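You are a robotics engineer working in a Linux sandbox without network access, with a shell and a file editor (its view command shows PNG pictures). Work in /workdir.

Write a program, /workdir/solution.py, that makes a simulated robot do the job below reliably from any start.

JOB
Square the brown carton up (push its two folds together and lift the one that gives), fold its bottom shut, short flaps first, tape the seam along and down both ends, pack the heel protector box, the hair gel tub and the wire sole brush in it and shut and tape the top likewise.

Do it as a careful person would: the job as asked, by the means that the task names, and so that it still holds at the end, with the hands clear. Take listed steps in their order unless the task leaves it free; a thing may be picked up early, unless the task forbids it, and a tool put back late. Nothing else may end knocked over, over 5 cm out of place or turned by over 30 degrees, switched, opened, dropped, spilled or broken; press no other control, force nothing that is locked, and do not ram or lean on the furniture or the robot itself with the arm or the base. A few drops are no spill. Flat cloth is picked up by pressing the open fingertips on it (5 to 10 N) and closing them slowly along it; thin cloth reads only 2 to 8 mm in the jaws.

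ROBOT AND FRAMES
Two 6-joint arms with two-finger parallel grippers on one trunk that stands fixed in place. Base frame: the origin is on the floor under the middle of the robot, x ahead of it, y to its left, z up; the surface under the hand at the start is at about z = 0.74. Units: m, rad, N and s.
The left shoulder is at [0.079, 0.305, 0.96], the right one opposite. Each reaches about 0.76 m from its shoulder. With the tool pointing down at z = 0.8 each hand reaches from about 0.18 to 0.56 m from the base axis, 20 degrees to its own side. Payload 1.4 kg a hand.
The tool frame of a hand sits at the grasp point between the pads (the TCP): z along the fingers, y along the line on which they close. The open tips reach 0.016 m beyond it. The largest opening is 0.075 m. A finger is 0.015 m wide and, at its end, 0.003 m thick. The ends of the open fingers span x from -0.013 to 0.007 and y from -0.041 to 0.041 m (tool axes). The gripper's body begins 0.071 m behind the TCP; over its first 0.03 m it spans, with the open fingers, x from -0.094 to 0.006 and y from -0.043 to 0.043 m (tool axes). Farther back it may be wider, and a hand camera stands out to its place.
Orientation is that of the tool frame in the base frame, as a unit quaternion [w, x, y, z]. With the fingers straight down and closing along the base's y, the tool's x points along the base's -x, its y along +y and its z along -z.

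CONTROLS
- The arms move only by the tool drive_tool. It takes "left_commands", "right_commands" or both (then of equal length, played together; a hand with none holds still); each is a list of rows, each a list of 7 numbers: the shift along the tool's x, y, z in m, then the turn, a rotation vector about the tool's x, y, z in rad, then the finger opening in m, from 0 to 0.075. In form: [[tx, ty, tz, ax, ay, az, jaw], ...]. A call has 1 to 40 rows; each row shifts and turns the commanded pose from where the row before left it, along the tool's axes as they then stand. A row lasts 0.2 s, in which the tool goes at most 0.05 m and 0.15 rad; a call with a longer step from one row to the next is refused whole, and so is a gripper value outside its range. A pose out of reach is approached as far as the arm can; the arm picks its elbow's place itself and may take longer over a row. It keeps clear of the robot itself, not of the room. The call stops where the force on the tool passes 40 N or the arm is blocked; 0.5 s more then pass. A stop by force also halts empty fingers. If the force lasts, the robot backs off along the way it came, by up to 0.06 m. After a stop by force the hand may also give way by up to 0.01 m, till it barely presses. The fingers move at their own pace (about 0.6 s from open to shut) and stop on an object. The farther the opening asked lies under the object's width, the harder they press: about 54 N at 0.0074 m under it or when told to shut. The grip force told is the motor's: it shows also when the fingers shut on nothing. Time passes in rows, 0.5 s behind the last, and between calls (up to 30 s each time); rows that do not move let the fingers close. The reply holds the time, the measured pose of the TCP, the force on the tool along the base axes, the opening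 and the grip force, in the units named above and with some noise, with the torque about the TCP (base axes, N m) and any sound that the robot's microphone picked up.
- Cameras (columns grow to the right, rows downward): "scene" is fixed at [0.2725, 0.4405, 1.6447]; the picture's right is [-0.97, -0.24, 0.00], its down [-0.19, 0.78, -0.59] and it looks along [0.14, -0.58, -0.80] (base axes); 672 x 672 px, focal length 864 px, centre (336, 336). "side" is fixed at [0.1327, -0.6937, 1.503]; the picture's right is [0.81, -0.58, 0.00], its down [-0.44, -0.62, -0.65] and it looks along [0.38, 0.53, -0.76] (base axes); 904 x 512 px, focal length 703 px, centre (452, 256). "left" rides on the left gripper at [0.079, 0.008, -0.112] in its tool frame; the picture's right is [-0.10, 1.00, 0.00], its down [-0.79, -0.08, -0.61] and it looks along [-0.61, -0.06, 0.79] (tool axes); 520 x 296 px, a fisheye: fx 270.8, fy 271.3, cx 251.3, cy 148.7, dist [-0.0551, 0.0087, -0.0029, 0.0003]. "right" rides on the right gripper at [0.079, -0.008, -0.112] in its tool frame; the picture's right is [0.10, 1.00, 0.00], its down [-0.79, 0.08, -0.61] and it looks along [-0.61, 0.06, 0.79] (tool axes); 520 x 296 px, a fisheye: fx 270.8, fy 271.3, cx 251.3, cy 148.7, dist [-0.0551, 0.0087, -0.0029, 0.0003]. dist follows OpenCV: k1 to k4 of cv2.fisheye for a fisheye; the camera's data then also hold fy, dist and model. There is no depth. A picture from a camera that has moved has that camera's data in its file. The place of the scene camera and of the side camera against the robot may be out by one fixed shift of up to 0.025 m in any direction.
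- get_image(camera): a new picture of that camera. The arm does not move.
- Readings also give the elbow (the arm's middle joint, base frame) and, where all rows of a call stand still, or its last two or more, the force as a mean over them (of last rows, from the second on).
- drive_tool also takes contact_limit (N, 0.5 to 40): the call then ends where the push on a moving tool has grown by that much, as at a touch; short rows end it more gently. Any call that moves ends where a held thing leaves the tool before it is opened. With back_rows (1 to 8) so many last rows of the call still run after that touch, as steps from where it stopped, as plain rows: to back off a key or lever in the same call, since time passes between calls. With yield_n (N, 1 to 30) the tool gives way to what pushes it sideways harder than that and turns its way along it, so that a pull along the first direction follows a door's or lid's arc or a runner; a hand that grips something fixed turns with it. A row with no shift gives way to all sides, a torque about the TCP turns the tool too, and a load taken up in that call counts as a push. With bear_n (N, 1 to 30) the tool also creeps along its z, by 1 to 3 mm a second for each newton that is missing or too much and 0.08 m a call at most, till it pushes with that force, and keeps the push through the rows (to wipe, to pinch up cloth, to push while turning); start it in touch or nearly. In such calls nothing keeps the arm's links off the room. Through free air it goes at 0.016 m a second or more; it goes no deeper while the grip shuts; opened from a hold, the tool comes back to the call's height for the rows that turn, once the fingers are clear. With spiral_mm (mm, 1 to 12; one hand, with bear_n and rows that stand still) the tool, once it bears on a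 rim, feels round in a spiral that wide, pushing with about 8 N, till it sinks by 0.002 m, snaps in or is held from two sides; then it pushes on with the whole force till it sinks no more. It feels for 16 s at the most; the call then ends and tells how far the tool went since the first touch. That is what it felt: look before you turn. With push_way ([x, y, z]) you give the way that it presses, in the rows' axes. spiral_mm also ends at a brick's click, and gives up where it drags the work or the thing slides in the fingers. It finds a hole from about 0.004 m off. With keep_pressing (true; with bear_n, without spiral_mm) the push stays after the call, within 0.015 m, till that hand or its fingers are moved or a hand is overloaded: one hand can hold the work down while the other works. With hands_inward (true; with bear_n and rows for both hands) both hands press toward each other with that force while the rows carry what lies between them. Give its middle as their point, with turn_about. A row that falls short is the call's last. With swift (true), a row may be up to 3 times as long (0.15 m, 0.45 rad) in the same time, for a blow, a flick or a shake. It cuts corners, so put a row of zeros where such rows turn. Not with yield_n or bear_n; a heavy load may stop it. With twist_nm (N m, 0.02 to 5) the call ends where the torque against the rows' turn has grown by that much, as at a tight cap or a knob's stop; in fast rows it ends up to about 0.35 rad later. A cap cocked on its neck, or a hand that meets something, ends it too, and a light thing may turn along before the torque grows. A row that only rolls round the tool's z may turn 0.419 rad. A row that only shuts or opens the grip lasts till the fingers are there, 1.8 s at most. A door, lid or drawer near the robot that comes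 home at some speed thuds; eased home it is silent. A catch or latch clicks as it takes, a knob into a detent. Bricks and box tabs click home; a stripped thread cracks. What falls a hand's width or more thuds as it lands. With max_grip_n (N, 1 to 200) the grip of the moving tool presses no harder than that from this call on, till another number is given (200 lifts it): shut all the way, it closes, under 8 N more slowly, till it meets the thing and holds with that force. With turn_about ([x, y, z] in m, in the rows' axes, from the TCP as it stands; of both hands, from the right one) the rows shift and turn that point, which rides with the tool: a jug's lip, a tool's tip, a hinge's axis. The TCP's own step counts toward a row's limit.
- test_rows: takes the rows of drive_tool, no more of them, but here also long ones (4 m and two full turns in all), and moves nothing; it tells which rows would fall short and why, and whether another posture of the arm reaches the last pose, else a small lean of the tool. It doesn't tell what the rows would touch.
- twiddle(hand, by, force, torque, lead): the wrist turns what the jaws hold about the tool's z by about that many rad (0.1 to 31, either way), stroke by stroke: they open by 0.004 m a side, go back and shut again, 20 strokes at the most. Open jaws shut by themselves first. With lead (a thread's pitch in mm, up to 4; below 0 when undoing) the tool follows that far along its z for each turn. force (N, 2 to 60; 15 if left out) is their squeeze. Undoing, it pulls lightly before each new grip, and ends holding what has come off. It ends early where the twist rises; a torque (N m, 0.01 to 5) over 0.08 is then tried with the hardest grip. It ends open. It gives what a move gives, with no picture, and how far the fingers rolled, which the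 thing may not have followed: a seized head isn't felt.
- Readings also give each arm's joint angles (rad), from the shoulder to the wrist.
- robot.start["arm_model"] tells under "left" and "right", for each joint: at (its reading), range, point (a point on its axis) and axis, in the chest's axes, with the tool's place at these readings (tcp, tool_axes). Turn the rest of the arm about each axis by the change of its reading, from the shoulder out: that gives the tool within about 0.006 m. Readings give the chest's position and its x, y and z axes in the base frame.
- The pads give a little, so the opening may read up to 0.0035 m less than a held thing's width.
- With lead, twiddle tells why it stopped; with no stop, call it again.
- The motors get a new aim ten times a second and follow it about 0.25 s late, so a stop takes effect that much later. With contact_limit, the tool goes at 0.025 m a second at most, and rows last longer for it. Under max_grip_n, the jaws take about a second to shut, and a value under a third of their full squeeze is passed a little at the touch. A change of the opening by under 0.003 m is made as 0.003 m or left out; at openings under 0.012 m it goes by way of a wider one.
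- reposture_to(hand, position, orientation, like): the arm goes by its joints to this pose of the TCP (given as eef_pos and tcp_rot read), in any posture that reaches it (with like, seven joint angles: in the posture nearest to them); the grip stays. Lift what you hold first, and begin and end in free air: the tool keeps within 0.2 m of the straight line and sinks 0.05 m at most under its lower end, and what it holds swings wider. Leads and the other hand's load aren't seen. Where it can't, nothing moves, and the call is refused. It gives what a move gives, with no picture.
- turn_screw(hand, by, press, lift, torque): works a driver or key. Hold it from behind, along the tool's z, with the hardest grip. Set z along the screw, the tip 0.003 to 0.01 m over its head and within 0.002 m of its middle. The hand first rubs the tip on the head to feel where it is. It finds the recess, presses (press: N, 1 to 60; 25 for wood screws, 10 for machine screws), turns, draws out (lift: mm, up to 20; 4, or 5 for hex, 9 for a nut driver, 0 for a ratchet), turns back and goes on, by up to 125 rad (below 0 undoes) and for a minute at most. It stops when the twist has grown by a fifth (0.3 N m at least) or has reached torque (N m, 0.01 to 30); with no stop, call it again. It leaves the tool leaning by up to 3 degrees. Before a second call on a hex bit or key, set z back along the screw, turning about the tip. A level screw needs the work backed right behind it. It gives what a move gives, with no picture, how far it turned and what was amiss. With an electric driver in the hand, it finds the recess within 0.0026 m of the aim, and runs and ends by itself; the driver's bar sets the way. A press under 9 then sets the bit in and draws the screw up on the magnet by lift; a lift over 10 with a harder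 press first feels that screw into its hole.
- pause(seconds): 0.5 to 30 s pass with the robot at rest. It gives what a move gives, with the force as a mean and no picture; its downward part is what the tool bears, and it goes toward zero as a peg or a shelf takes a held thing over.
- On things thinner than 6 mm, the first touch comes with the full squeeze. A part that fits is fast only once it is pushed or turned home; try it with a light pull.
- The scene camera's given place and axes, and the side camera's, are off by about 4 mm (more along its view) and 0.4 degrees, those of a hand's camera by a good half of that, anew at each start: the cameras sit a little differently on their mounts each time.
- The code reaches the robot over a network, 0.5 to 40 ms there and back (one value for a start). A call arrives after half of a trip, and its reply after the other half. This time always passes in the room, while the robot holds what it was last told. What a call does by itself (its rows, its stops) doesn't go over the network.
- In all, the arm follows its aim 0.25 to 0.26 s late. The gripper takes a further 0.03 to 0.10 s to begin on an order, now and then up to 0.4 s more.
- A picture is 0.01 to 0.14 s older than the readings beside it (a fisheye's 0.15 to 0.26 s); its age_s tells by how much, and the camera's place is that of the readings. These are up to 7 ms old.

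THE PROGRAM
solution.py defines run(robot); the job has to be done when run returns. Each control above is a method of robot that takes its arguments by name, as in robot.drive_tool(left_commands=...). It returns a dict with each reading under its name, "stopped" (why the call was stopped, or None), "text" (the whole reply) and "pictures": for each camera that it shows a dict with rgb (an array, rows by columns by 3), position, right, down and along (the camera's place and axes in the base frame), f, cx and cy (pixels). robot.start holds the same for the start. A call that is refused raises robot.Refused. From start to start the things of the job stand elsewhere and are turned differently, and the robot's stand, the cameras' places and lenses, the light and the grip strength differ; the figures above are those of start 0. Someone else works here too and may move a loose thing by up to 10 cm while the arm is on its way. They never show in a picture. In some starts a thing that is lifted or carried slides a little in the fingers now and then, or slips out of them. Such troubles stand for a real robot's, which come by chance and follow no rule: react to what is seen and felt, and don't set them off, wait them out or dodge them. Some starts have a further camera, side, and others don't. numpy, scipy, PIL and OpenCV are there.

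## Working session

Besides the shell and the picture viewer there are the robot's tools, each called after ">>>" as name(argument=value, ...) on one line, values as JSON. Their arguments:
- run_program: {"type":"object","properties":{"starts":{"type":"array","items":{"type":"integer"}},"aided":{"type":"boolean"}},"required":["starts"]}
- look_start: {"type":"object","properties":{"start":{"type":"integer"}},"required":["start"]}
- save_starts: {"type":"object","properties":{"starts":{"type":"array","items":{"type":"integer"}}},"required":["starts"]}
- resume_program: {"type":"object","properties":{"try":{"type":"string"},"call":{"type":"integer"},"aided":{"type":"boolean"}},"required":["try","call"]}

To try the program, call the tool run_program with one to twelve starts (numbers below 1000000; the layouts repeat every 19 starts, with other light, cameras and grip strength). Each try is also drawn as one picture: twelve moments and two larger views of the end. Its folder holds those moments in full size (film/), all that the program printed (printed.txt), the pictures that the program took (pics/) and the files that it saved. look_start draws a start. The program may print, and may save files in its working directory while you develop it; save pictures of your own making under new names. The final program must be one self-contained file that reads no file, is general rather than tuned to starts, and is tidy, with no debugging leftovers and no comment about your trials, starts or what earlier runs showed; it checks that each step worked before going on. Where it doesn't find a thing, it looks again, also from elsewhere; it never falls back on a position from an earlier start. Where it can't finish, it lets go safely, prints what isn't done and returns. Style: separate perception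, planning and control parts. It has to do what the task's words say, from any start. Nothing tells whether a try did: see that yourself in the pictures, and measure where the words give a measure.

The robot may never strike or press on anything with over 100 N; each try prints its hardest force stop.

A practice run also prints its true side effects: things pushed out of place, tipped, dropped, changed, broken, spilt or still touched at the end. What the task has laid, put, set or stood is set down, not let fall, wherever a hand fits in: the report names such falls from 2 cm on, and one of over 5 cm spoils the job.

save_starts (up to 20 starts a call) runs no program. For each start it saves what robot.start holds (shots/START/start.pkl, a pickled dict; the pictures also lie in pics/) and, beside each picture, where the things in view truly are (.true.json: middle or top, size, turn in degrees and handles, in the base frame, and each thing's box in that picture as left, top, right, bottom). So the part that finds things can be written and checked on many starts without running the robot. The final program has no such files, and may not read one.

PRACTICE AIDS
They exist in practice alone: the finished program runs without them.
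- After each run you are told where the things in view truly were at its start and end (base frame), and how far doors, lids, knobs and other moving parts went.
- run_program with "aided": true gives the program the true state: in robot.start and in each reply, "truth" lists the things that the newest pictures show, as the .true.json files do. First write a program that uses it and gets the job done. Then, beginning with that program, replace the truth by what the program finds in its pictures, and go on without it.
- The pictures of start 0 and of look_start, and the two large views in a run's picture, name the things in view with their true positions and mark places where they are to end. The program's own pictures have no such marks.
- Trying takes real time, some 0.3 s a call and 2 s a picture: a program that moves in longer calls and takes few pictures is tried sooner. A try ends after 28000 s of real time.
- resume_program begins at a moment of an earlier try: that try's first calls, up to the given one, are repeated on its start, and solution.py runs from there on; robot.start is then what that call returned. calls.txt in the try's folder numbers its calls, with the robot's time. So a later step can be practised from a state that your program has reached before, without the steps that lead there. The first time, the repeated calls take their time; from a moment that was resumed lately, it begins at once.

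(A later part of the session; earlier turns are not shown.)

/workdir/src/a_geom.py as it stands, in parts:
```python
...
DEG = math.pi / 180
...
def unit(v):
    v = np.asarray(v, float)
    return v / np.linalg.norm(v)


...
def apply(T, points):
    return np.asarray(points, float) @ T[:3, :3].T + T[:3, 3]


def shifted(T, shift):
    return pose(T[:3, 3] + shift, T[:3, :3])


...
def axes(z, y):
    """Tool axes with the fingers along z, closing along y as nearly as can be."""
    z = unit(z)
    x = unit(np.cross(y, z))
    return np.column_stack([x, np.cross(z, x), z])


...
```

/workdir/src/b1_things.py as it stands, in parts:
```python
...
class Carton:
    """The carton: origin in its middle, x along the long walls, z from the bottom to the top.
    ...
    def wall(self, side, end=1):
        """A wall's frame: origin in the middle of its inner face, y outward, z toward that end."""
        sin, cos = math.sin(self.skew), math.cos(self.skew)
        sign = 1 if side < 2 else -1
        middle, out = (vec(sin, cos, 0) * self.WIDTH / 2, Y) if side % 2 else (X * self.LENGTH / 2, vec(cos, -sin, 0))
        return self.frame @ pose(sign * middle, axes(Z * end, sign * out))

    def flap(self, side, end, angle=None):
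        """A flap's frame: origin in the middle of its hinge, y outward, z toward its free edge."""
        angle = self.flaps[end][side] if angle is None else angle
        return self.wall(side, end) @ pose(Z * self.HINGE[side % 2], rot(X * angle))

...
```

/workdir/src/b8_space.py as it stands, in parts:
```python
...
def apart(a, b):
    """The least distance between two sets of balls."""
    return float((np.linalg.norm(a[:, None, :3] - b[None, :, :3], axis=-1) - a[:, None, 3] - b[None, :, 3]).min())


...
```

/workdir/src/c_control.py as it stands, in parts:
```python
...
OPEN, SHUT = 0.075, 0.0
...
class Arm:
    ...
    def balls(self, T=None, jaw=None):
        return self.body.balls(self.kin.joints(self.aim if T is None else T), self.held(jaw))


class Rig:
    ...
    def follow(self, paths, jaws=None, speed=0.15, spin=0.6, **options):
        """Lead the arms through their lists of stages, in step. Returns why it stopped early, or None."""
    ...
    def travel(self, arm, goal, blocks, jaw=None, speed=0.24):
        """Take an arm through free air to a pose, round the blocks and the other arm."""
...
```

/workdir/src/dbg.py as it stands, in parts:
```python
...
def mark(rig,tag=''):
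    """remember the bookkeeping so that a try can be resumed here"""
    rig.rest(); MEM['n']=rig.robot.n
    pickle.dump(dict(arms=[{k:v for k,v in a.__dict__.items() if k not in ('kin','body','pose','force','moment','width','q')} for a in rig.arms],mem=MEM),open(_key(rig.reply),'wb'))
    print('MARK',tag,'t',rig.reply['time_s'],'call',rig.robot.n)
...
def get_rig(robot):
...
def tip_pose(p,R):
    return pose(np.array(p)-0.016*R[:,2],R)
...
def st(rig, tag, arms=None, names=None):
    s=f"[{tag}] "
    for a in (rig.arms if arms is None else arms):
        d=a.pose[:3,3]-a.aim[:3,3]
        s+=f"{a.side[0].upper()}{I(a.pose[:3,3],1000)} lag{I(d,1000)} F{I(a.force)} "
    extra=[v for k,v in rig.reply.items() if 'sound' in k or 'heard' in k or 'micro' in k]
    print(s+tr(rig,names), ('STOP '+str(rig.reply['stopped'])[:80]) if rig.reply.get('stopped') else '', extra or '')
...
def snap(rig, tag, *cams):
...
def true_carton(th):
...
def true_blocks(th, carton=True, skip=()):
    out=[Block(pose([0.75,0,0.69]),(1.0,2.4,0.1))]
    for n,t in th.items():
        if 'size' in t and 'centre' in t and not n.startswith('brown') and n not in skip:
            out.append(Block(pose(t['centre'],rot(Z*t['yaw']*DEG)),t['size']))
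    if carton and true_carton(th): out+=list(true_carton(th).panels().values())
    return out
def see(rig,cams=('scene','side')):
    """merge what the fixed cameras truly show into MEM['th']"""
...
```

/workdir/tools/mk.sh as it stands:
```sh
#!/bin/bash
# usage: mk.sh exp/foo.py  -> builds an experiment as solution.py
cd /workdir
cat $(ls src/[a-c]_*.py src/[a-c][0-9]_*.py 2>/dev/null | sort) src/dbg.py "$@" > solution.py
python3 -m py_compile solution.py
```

>>> resume_program(try="019_start15", call=98, aided=true)

```text
start 15: the program ran to its end; ended at 146 s after 22 calls; force stops 0; side effects: none; picture: runs/020_start15/film.png
truly, at the start (base frame, m): brown carton middle [0.442, -0.12, 0.742], turned -86.0 degrees; heel protector box middle [0.568, 0.175, 0.764], turned 72.0 degrees; brown carton inside top [0.4, -0.123, 0.808], turned -86.0 degrees; hair gel tub middle [0.475, 0.141, 0.766], turned 69.0 degrees; wire sole brush middle [0.416, 0.207, 0.761], turned 66.0 degrees; brown carton left bottom flap middle [0.362, -0.09, 0.748], turned to 0.0 degrees (shut 90.0, open 0.0); brown carton front bottom flap middle [0.361, -0.125, 0.742], turned to 0.0 degrees (shut 90.0, open 0.0); brown carton left wall middle [0.44, -0.085, 0.748], turned to 2.0 degrees (shut 90.0, open 0.0); goods board middle [0.492, 0.177, 0.744], turned 69.0 degrees; brown carton back bottom flap middle [0.369, -0.255, 0.75], turned to 0.0 degrees (shut 90.0, open 0.0); brown carton right bottom flap middle [0.375, -0.29, 0.744], turned to -0.0 degrees (shut 90.0, open 0.0); brown carton back wall middle [0.45, -0.25, 0.75], turned to 178.0 degrees (shut 90.0, open 0.0); brown carton left top flap middle [0.517, -0.08, 0.748], turned to 0.0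 degrees (shut 90.0, open 0.0); brown carton front top flap middle [0.523, -0.115, 0.742], turned to 0.0 degrees (shut 90.0, open 0.0); brown carton right wall middle [0.452, -0.285, 0.744], turned to 2.0 degrees (shut 90.0, open 0.0); brown carton back top flap middle [0.531, -0.245, 0.75], turned to 0.0 degrees (shut 90.0, open 0.0)
truly, at the end (base frame, m): brown carton middle [0.393, -0.079, 0.854], turned -65.0 degrees; heel protector box middle [0.568, 0.175, 0.764], turned 72.0 degrees; brown carton inside top [0.454, -0.05, 0.896], turned -65.0 degrees; hair gel tub middle [0.479, 0.206, 0.774], turned 96.0 degrees; wire sole brush middle [0.416, 0.207, 0.761], turned 66.0 degrees; brown carton left bottom flap middle [0.422, 0.014, 0.918], turned to 52.8 degrees (shut 90.0, open 0.0); brown carton right bottom flap middle [0.496, -0.139, 0.93], turned to 13.9 degrees (shut 90.0, open 0.0); brown carton front bottom flap middle [0.392, -0.08, 0.935], turned to -3.1 degrees (shut 90.0, open 0.0); brown carton back bottom flap middle [0.518, -0.029, 0.935], turned to -1.4 degrees (shut 90.0, open 0.0); brown carton left wall middle [0.412, 0.038, 0.854], turned to 86.5 degrees (shut 90.0, open 0.0); brown carton right wall middle [0.499, -0.146, 0.854], turned to 86.5 degrees (shut 90.0, open 0.0); brown carton back wall middle [0.517, -0.029, 0.854], turned to 93.5 degrees (shut 90.0, open 0.0); brown carton left top flap middle [0.412, 0.038, 0.777], turned to -0.3 degrees (shut 90.0, open 0.0); brown carton right top flap middle [0.499, -0.146, 0.777], turned to 0.0 degrees (shut 90.0, open 0.0); brown carton front top flap middle [0.393, -0.079, 0.773], turned to -0.9 degrees (shut 90.0, open 0.0); brown carton back top flap middle [0.517, -0.029, 0.773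], turned to 1.2 degrees (shut 90.0, open 0.0)
truly, parts that move: brown carton left bottom flap turns from 90 (shut) to 0 (open) degrees: 0 at the start, 0 to 104.5 on the way, 52.8 at the end; brown carton front bottom flap turns from 90 (shut) to 0 (open) degrees: 0 at the start, -15.1 to 0.3 on the way, -3.1 at the end; brown carton left wall turns from 90 (shut) to 0 (open) degrees: 2 at the start, 2 to 87 on the way, 86.5 at the end; brown carton back bottom flap turns from 90 (shut) to 0 (open) degrees: 0 at the start, -13.4 to 5.3 on the way, -1.4 at the end; brown carton right bottom flap turns from 90 (shut) to 0 (open) degrees: -0 at the start, -0 to 31.2 on the way, 13.9 at the end; brown carton back wall turns from 90 (shut) to 0 (open) degrees: 178 at the start, 93 to 178 on the way, 93.5 at the end; brown carton left top flap turns from 90 (shut) to 0 (open) degrees: 0 at the start, -0.3 to 0 on the way, -0.3 at the end; brown carton front top flap turns from 90 (shut) to 0 (open) degrees: 0 at the start, -3.3 to 7.6 on the way, -0.9 at the end
resume at [120.       0.452   -0.0969   0.9842   0.3587  -0.4172   0.9692] nearest 0.00037416573867745675
[stand] L(482 -67 1040) lag(1 -1 -6) F(-0 -0 -1) box(483 -102 854) yaw-74 up(0 0 -100)|W 73 73|b 0 0 0 1|t -0 ? 1 0  
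MARK  t 130.2 call 29
[f30] L(429 -14 964) lag(-1 7 4) F(-5 7 1) R(488 -191 964) lag(1 -8 3) F(3 -5 4) box(485 -102 854) yaw-72 up(-0 -0 -100)|W 73 73|b 15 14 -2 -2|t -0 0 1 1  
[f60] L(431 -21 953) lag(1 22 9) F(-8 12 5) R(492 -183 952) lag(5 -21 7) F(-1 -6 5) box(486 -102 854) yaw-72 up(-0 -0 -100)|W 73 73|b 26 27 -5 -6|t -0 0 0 1  
[f90] L(432 -13 927) lag(3 40 8) F(-5 11 6) R(501 -186 937) lag(14 -34 18) F(-0 -6 8) box(488 -101 854) yaw-69 up(-0 -0 -100)|W 74 74|b 32 31 -7 -7|t -0 0 -1 2  
[free] box(478 -98 854) yaw-66 up(0 -0 -100)|W 77 77|b 13 13 -2 -1|t -0 0 -0 1  
[f38] L(429 -24 962) lag(-1 4 4) F(-2 6 2) R(487 -180 961) lag(0 -3 4) F(1 -3 3) box(479 -97 854) yaw-64 up(-0 -0 -100)|W 76 76|b 25 25 -4 -4|t -0 0 -0 1  
[f68] L(431 -34 956) lag(1 13 17) F(-4 7 8) R(496 -180 946) lag(10 -22 8) F(6 -5 8) box(480 -97 854) yaw-64 up(0 0 -100)|W 76 76|b 38 29 -8 -5|t -0 0 -0 1  
[f98] L(436 -41 945) lag(6 12 33) F(-8 10 11) R(507 -184 929) lag(20 -33 18) F(2 -7 9) box(483 -95 854) yaw-64 up(-0 -0 -100)|W 76 76|b 53 30 -15 -5|t -0 0 -3 5  
[f125] L(441 -38 907) lag(11 9 19) F(0 2 6) R(511 -183 912) lag(24 -26 24) F(3 -3 12) box(477 -84 854) yaw-64 up(-0 -0 -100)|W 87 87|b 102 15 -3 -1|t -0 0 -2 2  
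[free] box(455 -54 854) yaw-65 up(0 0 -100)|W 86 86|b 53 14 -3 -1|t -0 0 -1 1  
MARK  t 146.4 call 43
```

```bash
cd /workdir
tail -3 runs/020_start15/calls.txt && cat > exp/f2.py <<'EOF'
def run(robot):
    rig=get_rig(robot); L,R=rig.arms
    th=see(rig); c=true_carton(th); B=true_blocks(th)
    def at(side,a,arm,F=0,out=0.0):
        k=np.clip((a-60)/70,0,1)
        Fl=c.flap(side,-1,a*DEG); n=c.wall(side)[:3,1]; lean=(20-10*k)*DEG
        near=unit(np.cross(Z,c.frame[:3,0]))*-1
        z=unit(-Z*math.cos(lean)-n*math.sin(lean)-near*0.2)
        Rm=axes(z,-c.frame[:3,0])
        return (tip_pose(apply(Fl,[0,0.0036+0.003+out,0.052-0.008*k])+near*0.015,Rm),-Fl[:3,1]*F)
    sides={L:2,R:0}
    for a in (R,L): rig.travel(a,at(sides[a],0,a,out=0.02)[0],B,jaw=SHUT)
    for g in (45,90,120,140):
        rig.follow({a:[at(sides[a],x,a,5 if (a is R or x>60) else 0) for x in (g-20,g-10,g)] for a in (L,R)},speed=0.06); st(rig,f'f{g}')
    print('apart',apart(L.balls(L.pose),R.balls(R.pose)))
    rig.follow({a:[at(sides[a],x,a) for x in np.arange(140,20,-15)]+[shifted(at(sides[a],30,a)[0],Z*0.04)] for a in (L,R)},speed=0.1); st(rig,'free',[])
    th=see(rig); c=true_carton(th); B=true_blocks(th); st(rig,'seen',[])
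    mark(rig)
    u=c.frame[:3,0]; fwd=np.cross(Z,u)
    def lg(side,a,arm,F=0,out=0.0):
        s=1 if arm is L else -1
        Fl=c.flap(side,-1,a*DEG)
        z=unit(-Z+u*s*math.tan(22*DEG)+fwd*0.25)
        return (tip_pose(apply(Fl,[0,0.0036+0.008*math.cos(a*DEG)+out,0.05])-u*s*0.03,axes(z,-u)),-Fl[:3,1]*F)
    sides={L:3,R:1}
    for a in (R,L): rig.travel(a,lg(sides[a],0,a,out=0.025)[0],B,jaw=SHUT)
    rig.follow({a:[lg(sides[a],0,a)] for a in (L,R)},speed=0.06)
    for g in (30,60,90):
        rig.follow({a:[lg(sides[a],x,a,min(8,3+x/8)) for x in (g-20,g-10,g)] for a in (L,R)},speed=0.06); st(rig,f'l{g}')
    print('apart',apart(L.balls(L.pose),R.balls(R.pose)))
    snap(rig,'long','side','scene')
    rig.follow({a:[lg(sides[a],x,a) for x in np.arange(90,0,-15)]+[shifted(lg(sides[a],15,a)[0],Z*0.04)] for a in (L,R)},speed=0.1); see(rig); st(rig,'free',[])
    mark(rig)
EOF
tools/mk.sh exp/f2.py
```

```text
118 145.3 s drive_tool
119 146.4 s pause
120 146.4 s get_image
```

>>> resume_program(try="020_start15", call=119, aided=true)

```text
start 15: the program ran to its end; ended at 174 s after 24 calls; force stops 0; side effects: none; picture: runs/021_start15/film.png
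truly, at the start (base frame, m): brown carton middle [0.442, -0.12, 0.742], turned -86.0 degrees; heel protector box middle [0.568, 0.175, 0.764], turned 72.0 degrees; brown carton inside top [0.4, -0.123, 0.808], turned -86.0 degrees; hair gel tub middle [0.475, 0.141, 0.766], turned 69.0 degrees; wire sole brush middle [0.416, 0.207, 0.761], turned 66.0 degrees; brown carton left bottom flap middle [0.362, -0.09, 0.748], turned to 0.0 degrees (shut 90.0, open 0.0); brown carton front bottom flap middle [0.361, -0.125, 0.742], turned to 0.0 degrees (shut 90.0, open 0.0); brown carton left wall middle [0.44, -0.085, 0.748], turned to 2.0 degrees (shut 90.0, open 0.0); goods board middle [0.492, 0.177, 0.744], turned 69.0 degrees; brown carton back bottom flap middle [0.369, -0.255, 0.75], turned to 0.0 degrees (shut 90.0, open 0.0); brown carton right bottom flap middle [0.375, -0.29, 0.744], turned to -0.0 degrees (shut 90.0, open 0.0); brown carton back wall middle [0.45, -0.25, 0.75], turned to 178.0 degrees (shut 90.0, open 0.0); brown carton left top flap middle [0.517, -0.08, 0.748], turned to 0.0 degrees (shut 90.0, open 0.0); brown carton front top flap middle [0.523, -0.115, 0.742], turned to 0.0 degrees (shut 90.0, open 0.0); brown carton right wall middle [0.452, -0.285, 0.744], turned to 2.0 degrees (shut 90.0, open 0.0); brown carton back top flap middle [0.531, -0.245, 0.75], turned to 0.0 degrees (shut 90.0, open 0.0)
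truly, at the end (base frame, m): brown carton middle [0.382, -0.041, 0.854], turned -57.0 degrees; heel protector box middle [0.569, 0.177, 0.764], turned 71.0 degrees; brown carton inside top [0.437, -0.005, 0.896], turned -57.0 degrees; hair gel tub middle [0.479, 0.208, 0.774], turned 94.0 degrees; wire sole brush middle [0.416, 0.21, 0.761], turned 66.0 degrees; brown carton front bottom flap middle [0.381, -0.041, 0.935], turned to -0.2 degrees (shut 90.0, open 0.0); brown carton back bottom flap middle [0.498, 0.024, 0.935], turned to 1.4 degrees (shut 90.0, open 0.0); brown carton left bottom flap middle [0.396, 0.055, 0.921], turned to 47.0 degrees (shut 90.0, open 0.0); brown carton right bottom flap middle [0.492, -0.087, 0.93], turned to 13.9 degrees (shut 90.0, open 0.0); brown carton back wall middle [0.498, 0.024, 0.854], turned to 94.2 degrees (shut 90.0, open 0.0); brown carton right wall middle [0.496, -0.094, 0.854], turned to 85.8 degrees (shut 90.0, open 0.0); brown carton left wall middle [0.384, 0.077, 0.854], turned to 85.8 degrees (shut 90.0, open 0.0); brown carton front top flap middle [0.382, -0.041, 0.773], turned to 0.8 degrees (shut 90.0, open 0.0); brown carton back top flap middle [0.498, 0.024, 0.773], turned to 1.2 degrees (shut 90.0, open 0.0); brown carton right top flap middle [0.496, -0.094, 0.777], turned to 0.0 degrees (shut 90.0, open 0.0); brown carton left top flap middle [0.385, 0.076, 0.777], turned to 1.5 degrees (shut 90.0, open 0.0)
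truly, parts that move: brown carton left bottom flap turns from 90 (shut) to 0 (open) degrees: 0 at the start, 0 to 104.5 on the way, 47 at the end; brown carton front bottom flap turns from 90 (shut) to 0 (open) degrees: 0 at the start, -15.1 to 3.3 on the way, -0.2 at the end; brown carton left wall turns from 90 (shut) to 0 (open) degrees: 2 at the start, 2 to 88.8 on the way, 85.8 at the end; brown carton back bottom flap turns from 90 (shut) to 0 (open) degrees: 0 at the start, -6.8 to 2.9 on the way, 1.4 at the end; brown carton right bottom flap turns from 90 (shut) to 0 (open) degrees: -0 at the start, -0 to 31.2 on the way, 13.9 at the end; brown carton back wall turns from 90 (shut) to 0 (open) degrees: 178 at the start, 91.2 to 178 on the way, 94.2 at the end; brown carton left top flap turns from 90 (shut) to 0 (open) degrees: 0 at the start, -0.3 to 2 on the way, 1.5 at the end; brown carton front top flap turns from 90 (shut) to 0 (open) degrees: 0 at the start, -3.3 to 1.8 on the way, 0.8 at the end
resume at [146.4      0.4314   0.0002   0.9612   0.4853  -0.2053   0.9593] nearest 0.0003605551275464099
[f45] L(405 6 955) lag(-1 2 1) F(-3 2 -1) R(463 -116 945) lag(-9 12 -9) F(4 0 2) box(440 -17 854) yaw-66 up(0 -0 -100)|W 85 85|b 53 15 -3 -1|t -0 0 -1 1  
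[f90] L(406 -4 906) lag(-6 8 -14) F(-2 3 -1) R(462 -118 906) lag(-3 -7 -13) F(6 1 1) box(436 -12 854) yaw-67 up(0 -0 -100)|W 84 84|b 56 14 -3 -1|t 1 0 -1 1  
[f120] L(404 7 892) lag(-7 15 -5) F(-2 0 3) R(467 -131 881) lag(0 -16 -15) F(-9 -4 -1) box(427 -2 862) yaw-70 up(2 -8 -100)|W 86 86|b 65 14 -3 -2|t 2 0 -1 1  
[f140] L(395 20 876) lag(-13 20 -8) F(-1 -1 4) R(474 -145 873) lag(3 -21 -11) F(0 1 1) box(419 14 872) yaw-72 up(5 -21 -98)|W 86 86|b 67 14 -3 -2|t 2 0 -0 1  
apart 0.09372851385391531
!!MARGIN right -0.054
   TEXT right hand out of reach, approached as far as the arm can: row 12 (row 12: joint 4 at its end (1 is at the shoulder); short by 0.005 m and 0.0 rad)
[free] box(435 -11 854) yaw-66 up(0 0 -100)|W 83 83|b 47 14 -3 -2|t 2 0 -0 1  
[seen] box(435 -11 854) yaw-66 up(0 0 -100)|W 83 83|b 47 14 -3 -2|t 2 0 -0 1  
MARK  t 159.7 call 55
[l30] L(475 55 968) lag(10 22 3) F(13 4 6) R(398 -78 968) lag(-2 -20 2) F(-10 -9 4) box(444 -9 854) yaw-53 up(-0 -0 -100)|W 89 89|b 47 14 3 3|t 2 0 -0 1  
[l60] L(474 55 967) lag(31 31 19) F(11 7 12) R(398 -78 967) lag(-22 -29 19) F(-9 -9 16) box(444 -8 854) yaw-53 up(-0 -0 -100)|W 89 89|b 47 14 3 3|t 2 0 -1 2  
[l90] L(481 56 961) lag(47 36 41) F(2 11 16) R(400 -76 962) lag(-31 -32 42) F(-6 -10 26) box(447 -7 854) yaw-53 up(-0 0 -100)|W 89 89|b 47 14 3 3|t 2 0 -3 4  
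apart 0.06884655466837022
[free] box(440 -8 854) yaw-57 up(-0 -0 -100)|W 86 86|b 47 14 -0 1|t 2 0 1 1  
MARK  t 173.6 call 67
```

```bash
cd /workdir && grep -n "130.2" runs/020_start15/calls.txt; cat > exp/f3.py <<'EOF'
def run(robot):
    rig=get_rig(robot); L,R=rig.arms
    th=see(rig); c=true_carton(th); B=true_blocks(th)
    def lean_axes(c,side,lean,pitch=0.25):
        u=c.frame[:3,0]; fwd=np.cross(Z,u); n=u*(1 if side==0 else -1)
        return axes(unit(-Z-n*math.tan(lean)+fwd*pitch),-u)
    sides={L:2,R:0}
    def corner(side,skew,out=0,F=0):
        cc=Carton(c.frame,skew*DEG); W=cc.wall(side)
        ends=[apply(W,[s*0.048,0.0036+0.003+out,-0.025]) for s in (1,-1)]
        ref=Carton(c.frame,-0.3); k=int(np.argmax([np.linalg.norm(apply(ref.wall(side),[s*0.048,0,0])-c.frame[:3,3]) for s in (1,-1)]))
        return (tip_pose(ends[k],lean_axes(c,side,30*DEG)),-W[:3,1]*F)
    s0=c.skew/DEG
    for a in (R,L): rig.travel(a,corner(sides[a],s0,0.025)[0],B,jaw=SHUT)
    rig.follow({a:[corner(sides[a],s0)] for a in (L,R)},speed=0.06); st(rig,'touch')
    rig.follow({a:[corner(sides[a],s,0,3) for s in (0,15)] for a in (L,R)},speed=0.04); st(rig,'squared')
    rig.follow({a:[corner(sides[a],-4,0.02)] for a in (L,R)},speed=0.05); th=see(rig); st(rig,'free'); c=true_carton(th); B=true_blocks(th)
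    def at(side,a,F=0,out=0.0):
        k=np.clip((a-60)/70,0,1)
        Fl=c.flap(side,-1,a*DEG); near=-np.cross(Z,c.frame[:3,0])
        return (tip_pose(apply(Fl,[0,0.0036+0.003+out,0.052-0.008*k])+near*0.01,lean_axes(c,side,(20-10*k)*DEG,0.3)),-Fl[:3,1]*F)
    for a in (R,L): rig.travel(a,at(sides[a],0,out=0.02)[0],B,jaw=SHUT)
    mark(rig)
    for g in (30,60,90,120,140):
        rig.follow({a:[at(sides[a],x,min(6,2+x/10)) for x in (g-20,g-10,g)] for a in (L,R)},speed=0.06); st(rig,f'f{g}')
    print('apart',apart(L.balls(L.pose),R.balls(R.pose)))
    rig.follow({a:[at(sides[a],x) for x in np.arange(140,40,-15)]+[shifted(at(sides[a],50)[0],Z*0.03)] for a in (L,R)},speed=0.1)
    th=see(rig); st(rig,'seen',[])
    mark(rig); snap(rig,'short','side')
EOF
tools/mk.sh exp/f3.py
```

```text
105:105 130.2 s pause
```

>>> resume_program(try="020_start15", call=105, aided=true)

```text
start 15: the program ran to its end; ended at 151 s after 22 calls; force stops 0; side effects: none; picture: runs/022_start15/film.png
truly, at the start (base frame, m): brown carton middle [0.442, -0.12, 0.742], turned -86.0 degrees; heel protector box middle [0.568, 0.175, 0.764], turned 72.0 degrees; brown carton inside top [0.4, -0.123, 0.808], turned -86.0 degrees; hair gel tub middle [0.475, 0.141, 0.766], turned 69.0 degrees; wire sole brush middle [0.416, 0.207, 0.761], turned 66.0 degrees; brown carton left bottom flap middle [0.362, -0.09, 0.748], turned to 0.0 degrees (shut 90.0, open 0.0); brown carton front bottom flap middle [0.361, -0.125, 0.742], turned to 0.0 degrees (shut 90.0, open 0.0); brown carton left wall middle [0.44, -0.085, 0.748], turned to 2.0 degrees (shut 90.0, open 0.0); goods board middle [0.492, 0.177, 0.744], turned 69.0 degrees; brown carton back bottom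 flap middle [0.369, -0.255, 0.75], turned to 0.0 degrees (shut 90.0, open 0.0); brown carton right bottom flap middle [0.375, -0.29, 0.744], turned to -0.0 degrees (shut 90.0, open 0.0); brown carton back wall middle [0.45, -0.25, 0.75], turned to 178.0 degrees (shut 90.0, open 0.0); brown carton left top flap middle [0.517, -0.08, 0.748], turned to 0.0 degrees (shut 90.0, open 0.0); brown carton front top flap middle [0.523, -0.115, 0.742], turned to 0.0 degrees (shut 90.0, open 0.0); brown carton right wall middle [0.452, -0.285, 0.744], turned to 2.0 degrees (shut 90.0, open 0.0); brown carton back top flap middle [0.531, -0.245, 0.75], turned to 0.0 degrees (shut 90.0, open 0.0)
truly, at the end (base frame, m): brown carton middle [0.425, -0.124, 0.854], turned -66.0 degrees; heel protector box middle [0.568, 0.175, 0.764], turned 72.0 degrees; brown carton inside top [0.486, -0.097, 0.896], turned -66.0 degrees; hair gel tub middle [0.479, 0.206, 0.774], turned 96.0 degrees; wire sole brush middle [0.416, 0.207, 0.761], turned 66.0 degrees; brown carton left bottom flap middle [0.458, -0.038, 0.903], turned to 80.9 degrees (shut 90.0, open 0.0); brown carton right bottom flap middle [0.517, -0.163, 0.905], turned to 77.8 degrees (shut 90.0, open 0.0); brown carton front bottom flap middle [0.424, -0.125, 0.935], turned to -1.4 degrees (shut 90.0, open 0.0); brown carton back bottom flap middle [0.55, -0.076, 0.935], turned to -1.4 degrees (shut 90.0, open 0.0); brown carton left wall middle [0.446, -0.007, 0.854], turned to 87.0 degrees (shut 90.0, open 0.0); brown carton right wall middle [0.528, -0.193, 0.854], turned to 87.0 degrees (shut 90.0, open 0.0); brown carton back wall middle [0.55, -0.076, 0.854], turned to 93.0 degrees (shut 90.0, open 0.0); brown carton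 left top flap middle [0.446, -0.007, 0.777], turned to -0.3 degrees (shut 90.0, open 0.0); brown carton right top flap middle [0.528, -0.194, 0.777], turned to 0.0 degrees (shut 90.0, open 0.0); brown carton front top flap middle [0.425, -0.124, 0.773], turned to 1.1 degrees (shut 90.0, open 0.0); brown carton back top flap middle [0.549, -0.076, 0.773], turned to 0.4 degrees (shut 90.0, open 0.0)
truly, parts that move: brown carton left bottom flap turns from 90 (shut) to 0 (open) degrees: 0 at the start, 0 to 156 on the way, 80.9 at the end; brown carton front bottom flap turns from 90 (shut) to 0 (open) degrees: 0 at the start, -12.9 to 0.3 on the way, -1.4 at the end; brown carton left wall turns from 90 (shut) to 0 (open) degrees: 2 at the start, 2 to 88 on the way, 87 at the end; brown carton back bottom flap turns from 90 (shut) to 0 (open) degrees: 0 at the start, -11.7 to 1.5 on the way, -1.4 at the end; brown carton right bottom flap turns from 90 (shut) to 0 (open) degrees: -0 at the start, -0 to 149.8 on the way, 77.8 at the end; brown carton back wall turns from 90 (shut) to 0 (open) degrees: 178 at the start, 92 to 178 on the way, 93 at the end; brown carton left top flap turns from 90 (shut) to 0 (open) degrees: 0 at the start, -0.3 to 0 on the way, -0.3 at the end; brown carton front top flap turns from 90 (shut) to 0 (open) degrees: 0 at the start, -3 to 2.9 on the way, 1.1 at the end
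resume at [130.2      0.4305   0.0344   0.9608   0.4862  -0.2406   0.9639] nearest 0.0002828427124746124
!!MARGIN right -0.181
   TEXT right hand out of reach, approached as far as the arm can: row 4 (row 4: joint 4 at its end (1 is at the shoulder); short by 0.013 m and 0.035 rad)
!!MARGIN right -0.158
   TEXT right hand out of reach, approached as far as the arm can: row 2 (row 2: joint 4 at its end (1 is at the shoulder); short by 0.012 m and 0.017 rad)
[touch] L(401 18 894) lag(0 0 0) F(-2 1 0) R(548 -235 887) lag(0 0 0) F(8 -1 -0) box(483 -102 854) yaw-74 up(-0 -0 -100)|W 73 73|b 0 0 0 1|t -0 0 1 0  
!!MARGIN right -0.149
   TEXT right hand out of reach, approached as far as the arm can: row 3 (row 3: joint 4 at its end (1 is at the shoulder); short by 0.006 m and 0.017 rad)
[squared] L(404 2 897) lag(0 0 0) F(-4 4 -2) R(550 -220 895) lag(0 0 0) F(-2 -0 0) box(484 -104 854) yaw-73 up(0 0 -100)|W 74 74|b 0 0 0 1|t -0 0 1 0  
!!MARGIN right -0.219
   TEXT right hand out of reach, approached as far as the arm can: row 1 (row 1: joint 4 at its end (1 is at the shoulder); short by 0.006 m and 0.0 rad)
[free] L(401 6 892) lag(0 0 0) F(3 -1 0) R(550 -221 893) lag(0 0 0) F(-2 -0 0) box(484 -104 854) yaw-73 up(0 0 -100)|W 74 74|b 0 0 0 1|t -0 0 1 0  
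MARK  t 139.6 call 41
[f30] L(435 -28 967) lag(-5 -0 6) F(-6 8 1) R(506 -190 961) lag(7 -2 -0) F(10 -4 7) box(488 -105 854) yaw-67 up(-0 -0 -100)|W 75 75|b 21 18 -3 -2|t -0 0 1 0  
[f60] L(437 -43 958) lag(-3 6 13) F(2 4 9) R(505 -175 952) lag(5 -7 8) F(4 -4 10) box(489 -104 854) yaw-67 up(-0 -0 -100)|W 75 75|b 40 38 -9 -9|t -0 0 0 1  
[f90] L(445 -50 948) lag(5 7 29) F(3 -1 14) R(507 -168 944) lag(8 -9 25) F(-1 -4 12) box(494 -104 854) yaw-67 up(0 0 -100)|W 77 77|b 52 50 -13 -12|t -0 0 -3 6  
[f120] L(446 -40 891) lag(6 12 -5) F(1 -0 3) R(496 -170 896) lag(-3 -6 0) F(2 1 4) box(487 -99 854) yaw-68 up(0 0 -100)|W 88 88|b 128 119 -1 -1|t -0 0 2 0  
[f140] L(441 -26 876) lag(1 18 -8) F(-6 4 0) R(493 -182 876) lag(-5 -9 -7) F(-2 2 3) box(486 -99 854) yaw-68 up(-0 -0 -100)|W 88 88|b 156 150 -1 -1|t -0 0 3 0  
apart 0.09167858247265981
[seen] box(487 -100 854) yaw-66 up(-0 -0 -100)|W 87 87|b 81 78 -1 -1|t -0 0 1 0  
MARK  t 150.9 call 50
```

```bash
cd /workdir && grep -n "150.9" runs/022_start15/calls.txt; cat > exp/f4.py <<'EOF'
def run(robot):
    rig=get_rig(robot); L,R=rig.arms
    th=see(rig); c=true_carton(th); B=true_blocks(th)
    u=c.frame[:3,0]; fwd=np.cross(Z,u)
    def lg(side,a,arm,F=0,out=0.0):
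        s=1 if arm is L else -1
        Fl=c.flap(side,-1,a*DEG)
        z=unit(-Z+u*s*math.tan(25*DEG)+fwd*0.3)
        return (tip_pose(apply(Fl,[0,0.0036+0.008*math.cos(a*DEG)+out,0.05])-u*s*0.02,axes(z,-u)),-Fl[:3,1]*F)
    sides={L:3,R:1}
    for a in (R,L): rig.travel(a,lg(sides[a],0,a,out=0.025)[0],B,jaw=SHUT)
    rig.follow({a:[lg(sides[a],0,a)] for a in (L,R)},speed=0.06)
    for g in (30,60,90):
        rig.follow({a:[lg(sides[a],x,a,min(8,3+x/8)) for x in (g-20,g-10,g)] for a in (L,R)},speed=0.06); st(rig,f'l{g}')
    print('apart',apart(L.balls(L.pose),R.balls(R.pose)))
    snap(rig,'long','side','scene')
    rig.follow({a:[lg(sides[a],x,a) for x in np.arange(90,20,-15)]+[shifted(lg(sides[a],30,a)[0],Z*0.03)] for a in (L,R)},speed=0.1); see(rig); st(rig,'free',[])
    mark(rig)
EOF
tools/mk.sh exp/f4.py
```

```text
126:126 150.9 s pause
```

>>> resume_program(try="022_start15", call=126, aided=true)

```text
start 15: the program ran to its end; ended at 164 s after 14 calls; force stops 0; side effects: carton back bottom is still touched; carton front bottom is still touched; picture: runs/023_start15/film.png
truly, at the start (base frame, m): brown carton middle [0.442, -0.12, 0.742], turned -86.0 degrees; heel protector box middle [0.568, 0.175, 0.764], turned 72.0 degrees; brown carton inside top [0.4, -0.123, 0.808], turned -86.0 degrees; hair gel tub middle [0.475, 0.141, 0.766], turned 69.0 degrees; wire sole brush middle [0.416, 0.207, 0.761], turned 66.0 degrees; brown carton left bottom flap middle [0.362, -0.09, 0.748], turned to 0.0 degrees (shut 90.0, open 0.0); brown carton front bottom flap middle [0.361, -0.125, 0.742], turned to 0.0 degrees (shut 90.0, open 0.0); brown carton left wall middle [0.44, -0.085, 0.748], turned to 2.0 degrees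 (shut 90.0, open 0.0); goods board middle [0.492, 0.177, 0.744], turned 69.0 degrees; brown carton back bottom flap middle [0.369, -0.255, 0.75], turned to 0.0 degrees (shut 90.0, open 0.0); brown carton right bottom flap middle [0.375, -0.29, 0.744], turned to -0.0 degrees (shut 90.0, open 0.0); brown carton back wall middle [0.45, -0.25, 0.75], turned to 178.0 degrees (shut 90.0, open 0.0); brown carton left top flap middle [0.517, -0.08, 0.748], turned to 0.0 degrees (shut 90.0, open 0.0); brown carton front top flap middle [0.523, -0.115, 0.742], turned to 0.0 degrees (shut 90.0, open 0.0); brown carton right wall middle [0.452, -0.285, 0.744], turned to 2.0 degrees (shut 90.0, open 0.0); brown carton back top flap middle [0.531, -0.245, 0.75], turned to 0.0 degrees (shut 90.0, open 0.0)
truly, at the end (base frame, m): brown carton middle [0.461, -0.157, 0.862], turned -41.0 degrees; heel protector box middle [0.568, 0.175, 0.764], turned 72.0 degrees; brown carton inside top [0.504, -0.11, 0.909], turned -41.0 degrees; hair gel tub middle [0.479, 0.206, 0.774], turned 96.0 degrees; wire sole brush middle [0.416, 0.207, 0.761], turned 66.0 degrees; brown carton front bottom flap middle [0.465, -0.156, 0.942], turned to 16.5 degrees (shut 90.0, open 0.0); brown carton back bottom flap middle [0.546, -0.069, 0.953], turned to 9.0 degrees (shut 90.0, open 0.0); brown carton left bottom flap middle [0.453, -0.067, 0.918], turned to 82.3 degrees (shut 90.0, open 0.0); brown carton back wall middle [0.551, -0.058, 0.872], turned to 91.2 degrees (shut 90.0, open 0.0); brown carton right bottom flap middle [0.557, -0.157, 0.916], turned to 77.8 degrees (shut 90.0, open 0.0); brown carton left wall middle [0.429, -0.04, 0.871], turned to 88.8 degrees (shut 90.0, open 0.0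); brown carton right wall middle [0.583, -0.174, 0.863], turned to 88.8 degrees (shut 90.0, open 0.0); brown carton back top flap middle [0.552, -0.052, 0.791], turned to 1.4 degrees (shut 90.0, open 0.0); brown carton front top flap middle [0.462, -0.15, 0.781], turned to -1.3 degrees (shut 90.0, open 0.0); brown carton left top flap middle [0.431, -0.034, 0.794], turned to -0.3 degrees (shut 90.0, open 0.0); brown carton right top flap middle [0.584, -0.168, 0.786], turned to 0.0 degrees (shut 90.0, open 0.0)
truly, parts that move: brown carton left bottom flap turns from 90 (shut) to 0 (open) degrees: 0 at the start, 0 to 156 on the way, 82.3 at the end; brown carton front bottom flap turns from 90 (shut) to 0 (open) degrees: 0 at the start, -12.9 to 21.3 on the way, 16.5 at the end; brown carton left wall turns from 90 (shut) to 0 (open) degrees: 2 at the start, 2 to 89.4 on the way, 88.8 at the end; brown carton back bottom flap turns from 90 (shut) to 0 (open) degrees: 0 at the start, -11.7 to 15.6 on the way, 9 at the end; brown carton right bottom flap turns from 90 (shut) to 0 (open) degrees: -0 at the start, -0 to 149.8 on the way, 77.8 at the end; brown carton back wall turns from 90 (shut) to 0 (open) degrees: 178 at the start, 90.6 to 178 on the way, 91.2 at the end; brown carton left top flap turns from 90 (shut) to 0 (open) degrees: 0 at the start, -0.3 to 0 on the way, -0.3 at the end; brown carton front top flap turns from 90 (shut) to 0 (open) degrees: 0 at the start, -3 to 2.9 on the way, -1.3 at the end
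resume at [150.9      0.4397  -0.0439   0.9842   0.4981  -0.1725   0.9826] nearest 0.00026457513110644565
!!MARGIN left -0.426
   TEXT left hand out of reach, approached as far as the arm can: row 5 (row 5: the arm can't take that pose from this posture; short by 0.027 m and 0.017 rad)
!!MARGIN left -0.269
   TEXT left hand out of reach, approached as far as the arm can: row 1 (row 1: the arm can't take that pose from this posture; short by 0.007 m and 0.017 rad)
!!MARGIN left -0.222
   TEXT left hand out of reach, approached as far as the arm can: row 1 (row 1: the arm can't take that pose from this posture; short by 0.006 m and 0.017 rad)
[l30] L(540 -31 961) lag(0 0 0) F(-2 2 2) R(416 -158 968) lag(0 0 0) F(-2 -0 -0) box(487 -100 854) yaw-66 up(-0 -0 -100)|W 87 87|b 81 78 -1 -1|t -0 0 1 0  
!!MARGIN left -0.026
[l60] L(512 -43 951) lag(15 28 3) F(14 2 11) R(459 -156 947) lag(-10 -23 -1) F(-1 -5 10) box(510 -111 854) yaw-41 up(0 0 -100)|W 89 89|b 82 78 19 14|t -0 0 -0 1  
[l90] L(521 -37 926) lag(33 37 7) F(-2 10 7) R(458 -155 936) lag(-21 -26 17) F(-1 -7 17) box(511 -109 854) yaw-40 up(0 0 -100)|W 89 89|b 82 79 21 16|t -0 0 -2 3  
apart 0.06436483371773402
!!MARGIN left -0.267
   TEXT left hand out of reach, approached as far as the arm can: row 7 (row 7: the arm can't take that pose from this posture; short by 0.005 m and 0.0 rad)
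[free] box(506 -108 867) yaw-41 up(2 8 -100)|W 89 89|b 82 78 16 9|t -0 0 -1 1  
MARK  t 164.3 call 64
```

```bash
cd /workdir && ls . src exp tools runs && wc -l src/* exp/* tools/*
```

```text
.:
__pycache__
exp
pics
runs
shots
solution.py
src
start0
states
tmp
tools

exp:
e1.py
e2.py
e3.py
f1.py
f2.py
f3.py
f4.py
g1.py
g2.py
t1.py
t2.py
t3.py

runs:
002_start0
003_start15
004_start15
005_start15
006_start15
007_start15
008_start15
009_start15
010_start15
011_start15
012_start15
013_start15
014_start15
015_start15
016_start15
017_start15
018_start15
019_start15
020_start15
021_start15
022_start15
023_start15

src:
a_geom.py
b0_camera.py
b1_things.py
b8_space.py
c_control.py
dbg.py

tools:
crop.py
lib.py
mk.sh
overview.py
sheet.py
  160 src/a_geom.py
   62 src/b0_camera.py
   51 src/b1_things.py
  127 src/b8_space.py
  150 src/c_control.py
  132 src/dbg.py
   15 exp/e1.py
   17 exp/e2.py
   10 exp/e3.py
   23 exp/f1.py
   33 exp/f2.py
   29 exp/f3.py
   18 exp/f4.py
   24 exp/g1.py
   26 exp/g2.py
   20 exp/t1.py
   24 exp/t2.py
   18 exp/t3.py
    4 tools/crop.py
    7 tools/lib.py
    5 tools/mk.sh
   20 tools/overview.py
   18 tools/sheet.py
  993 total
```

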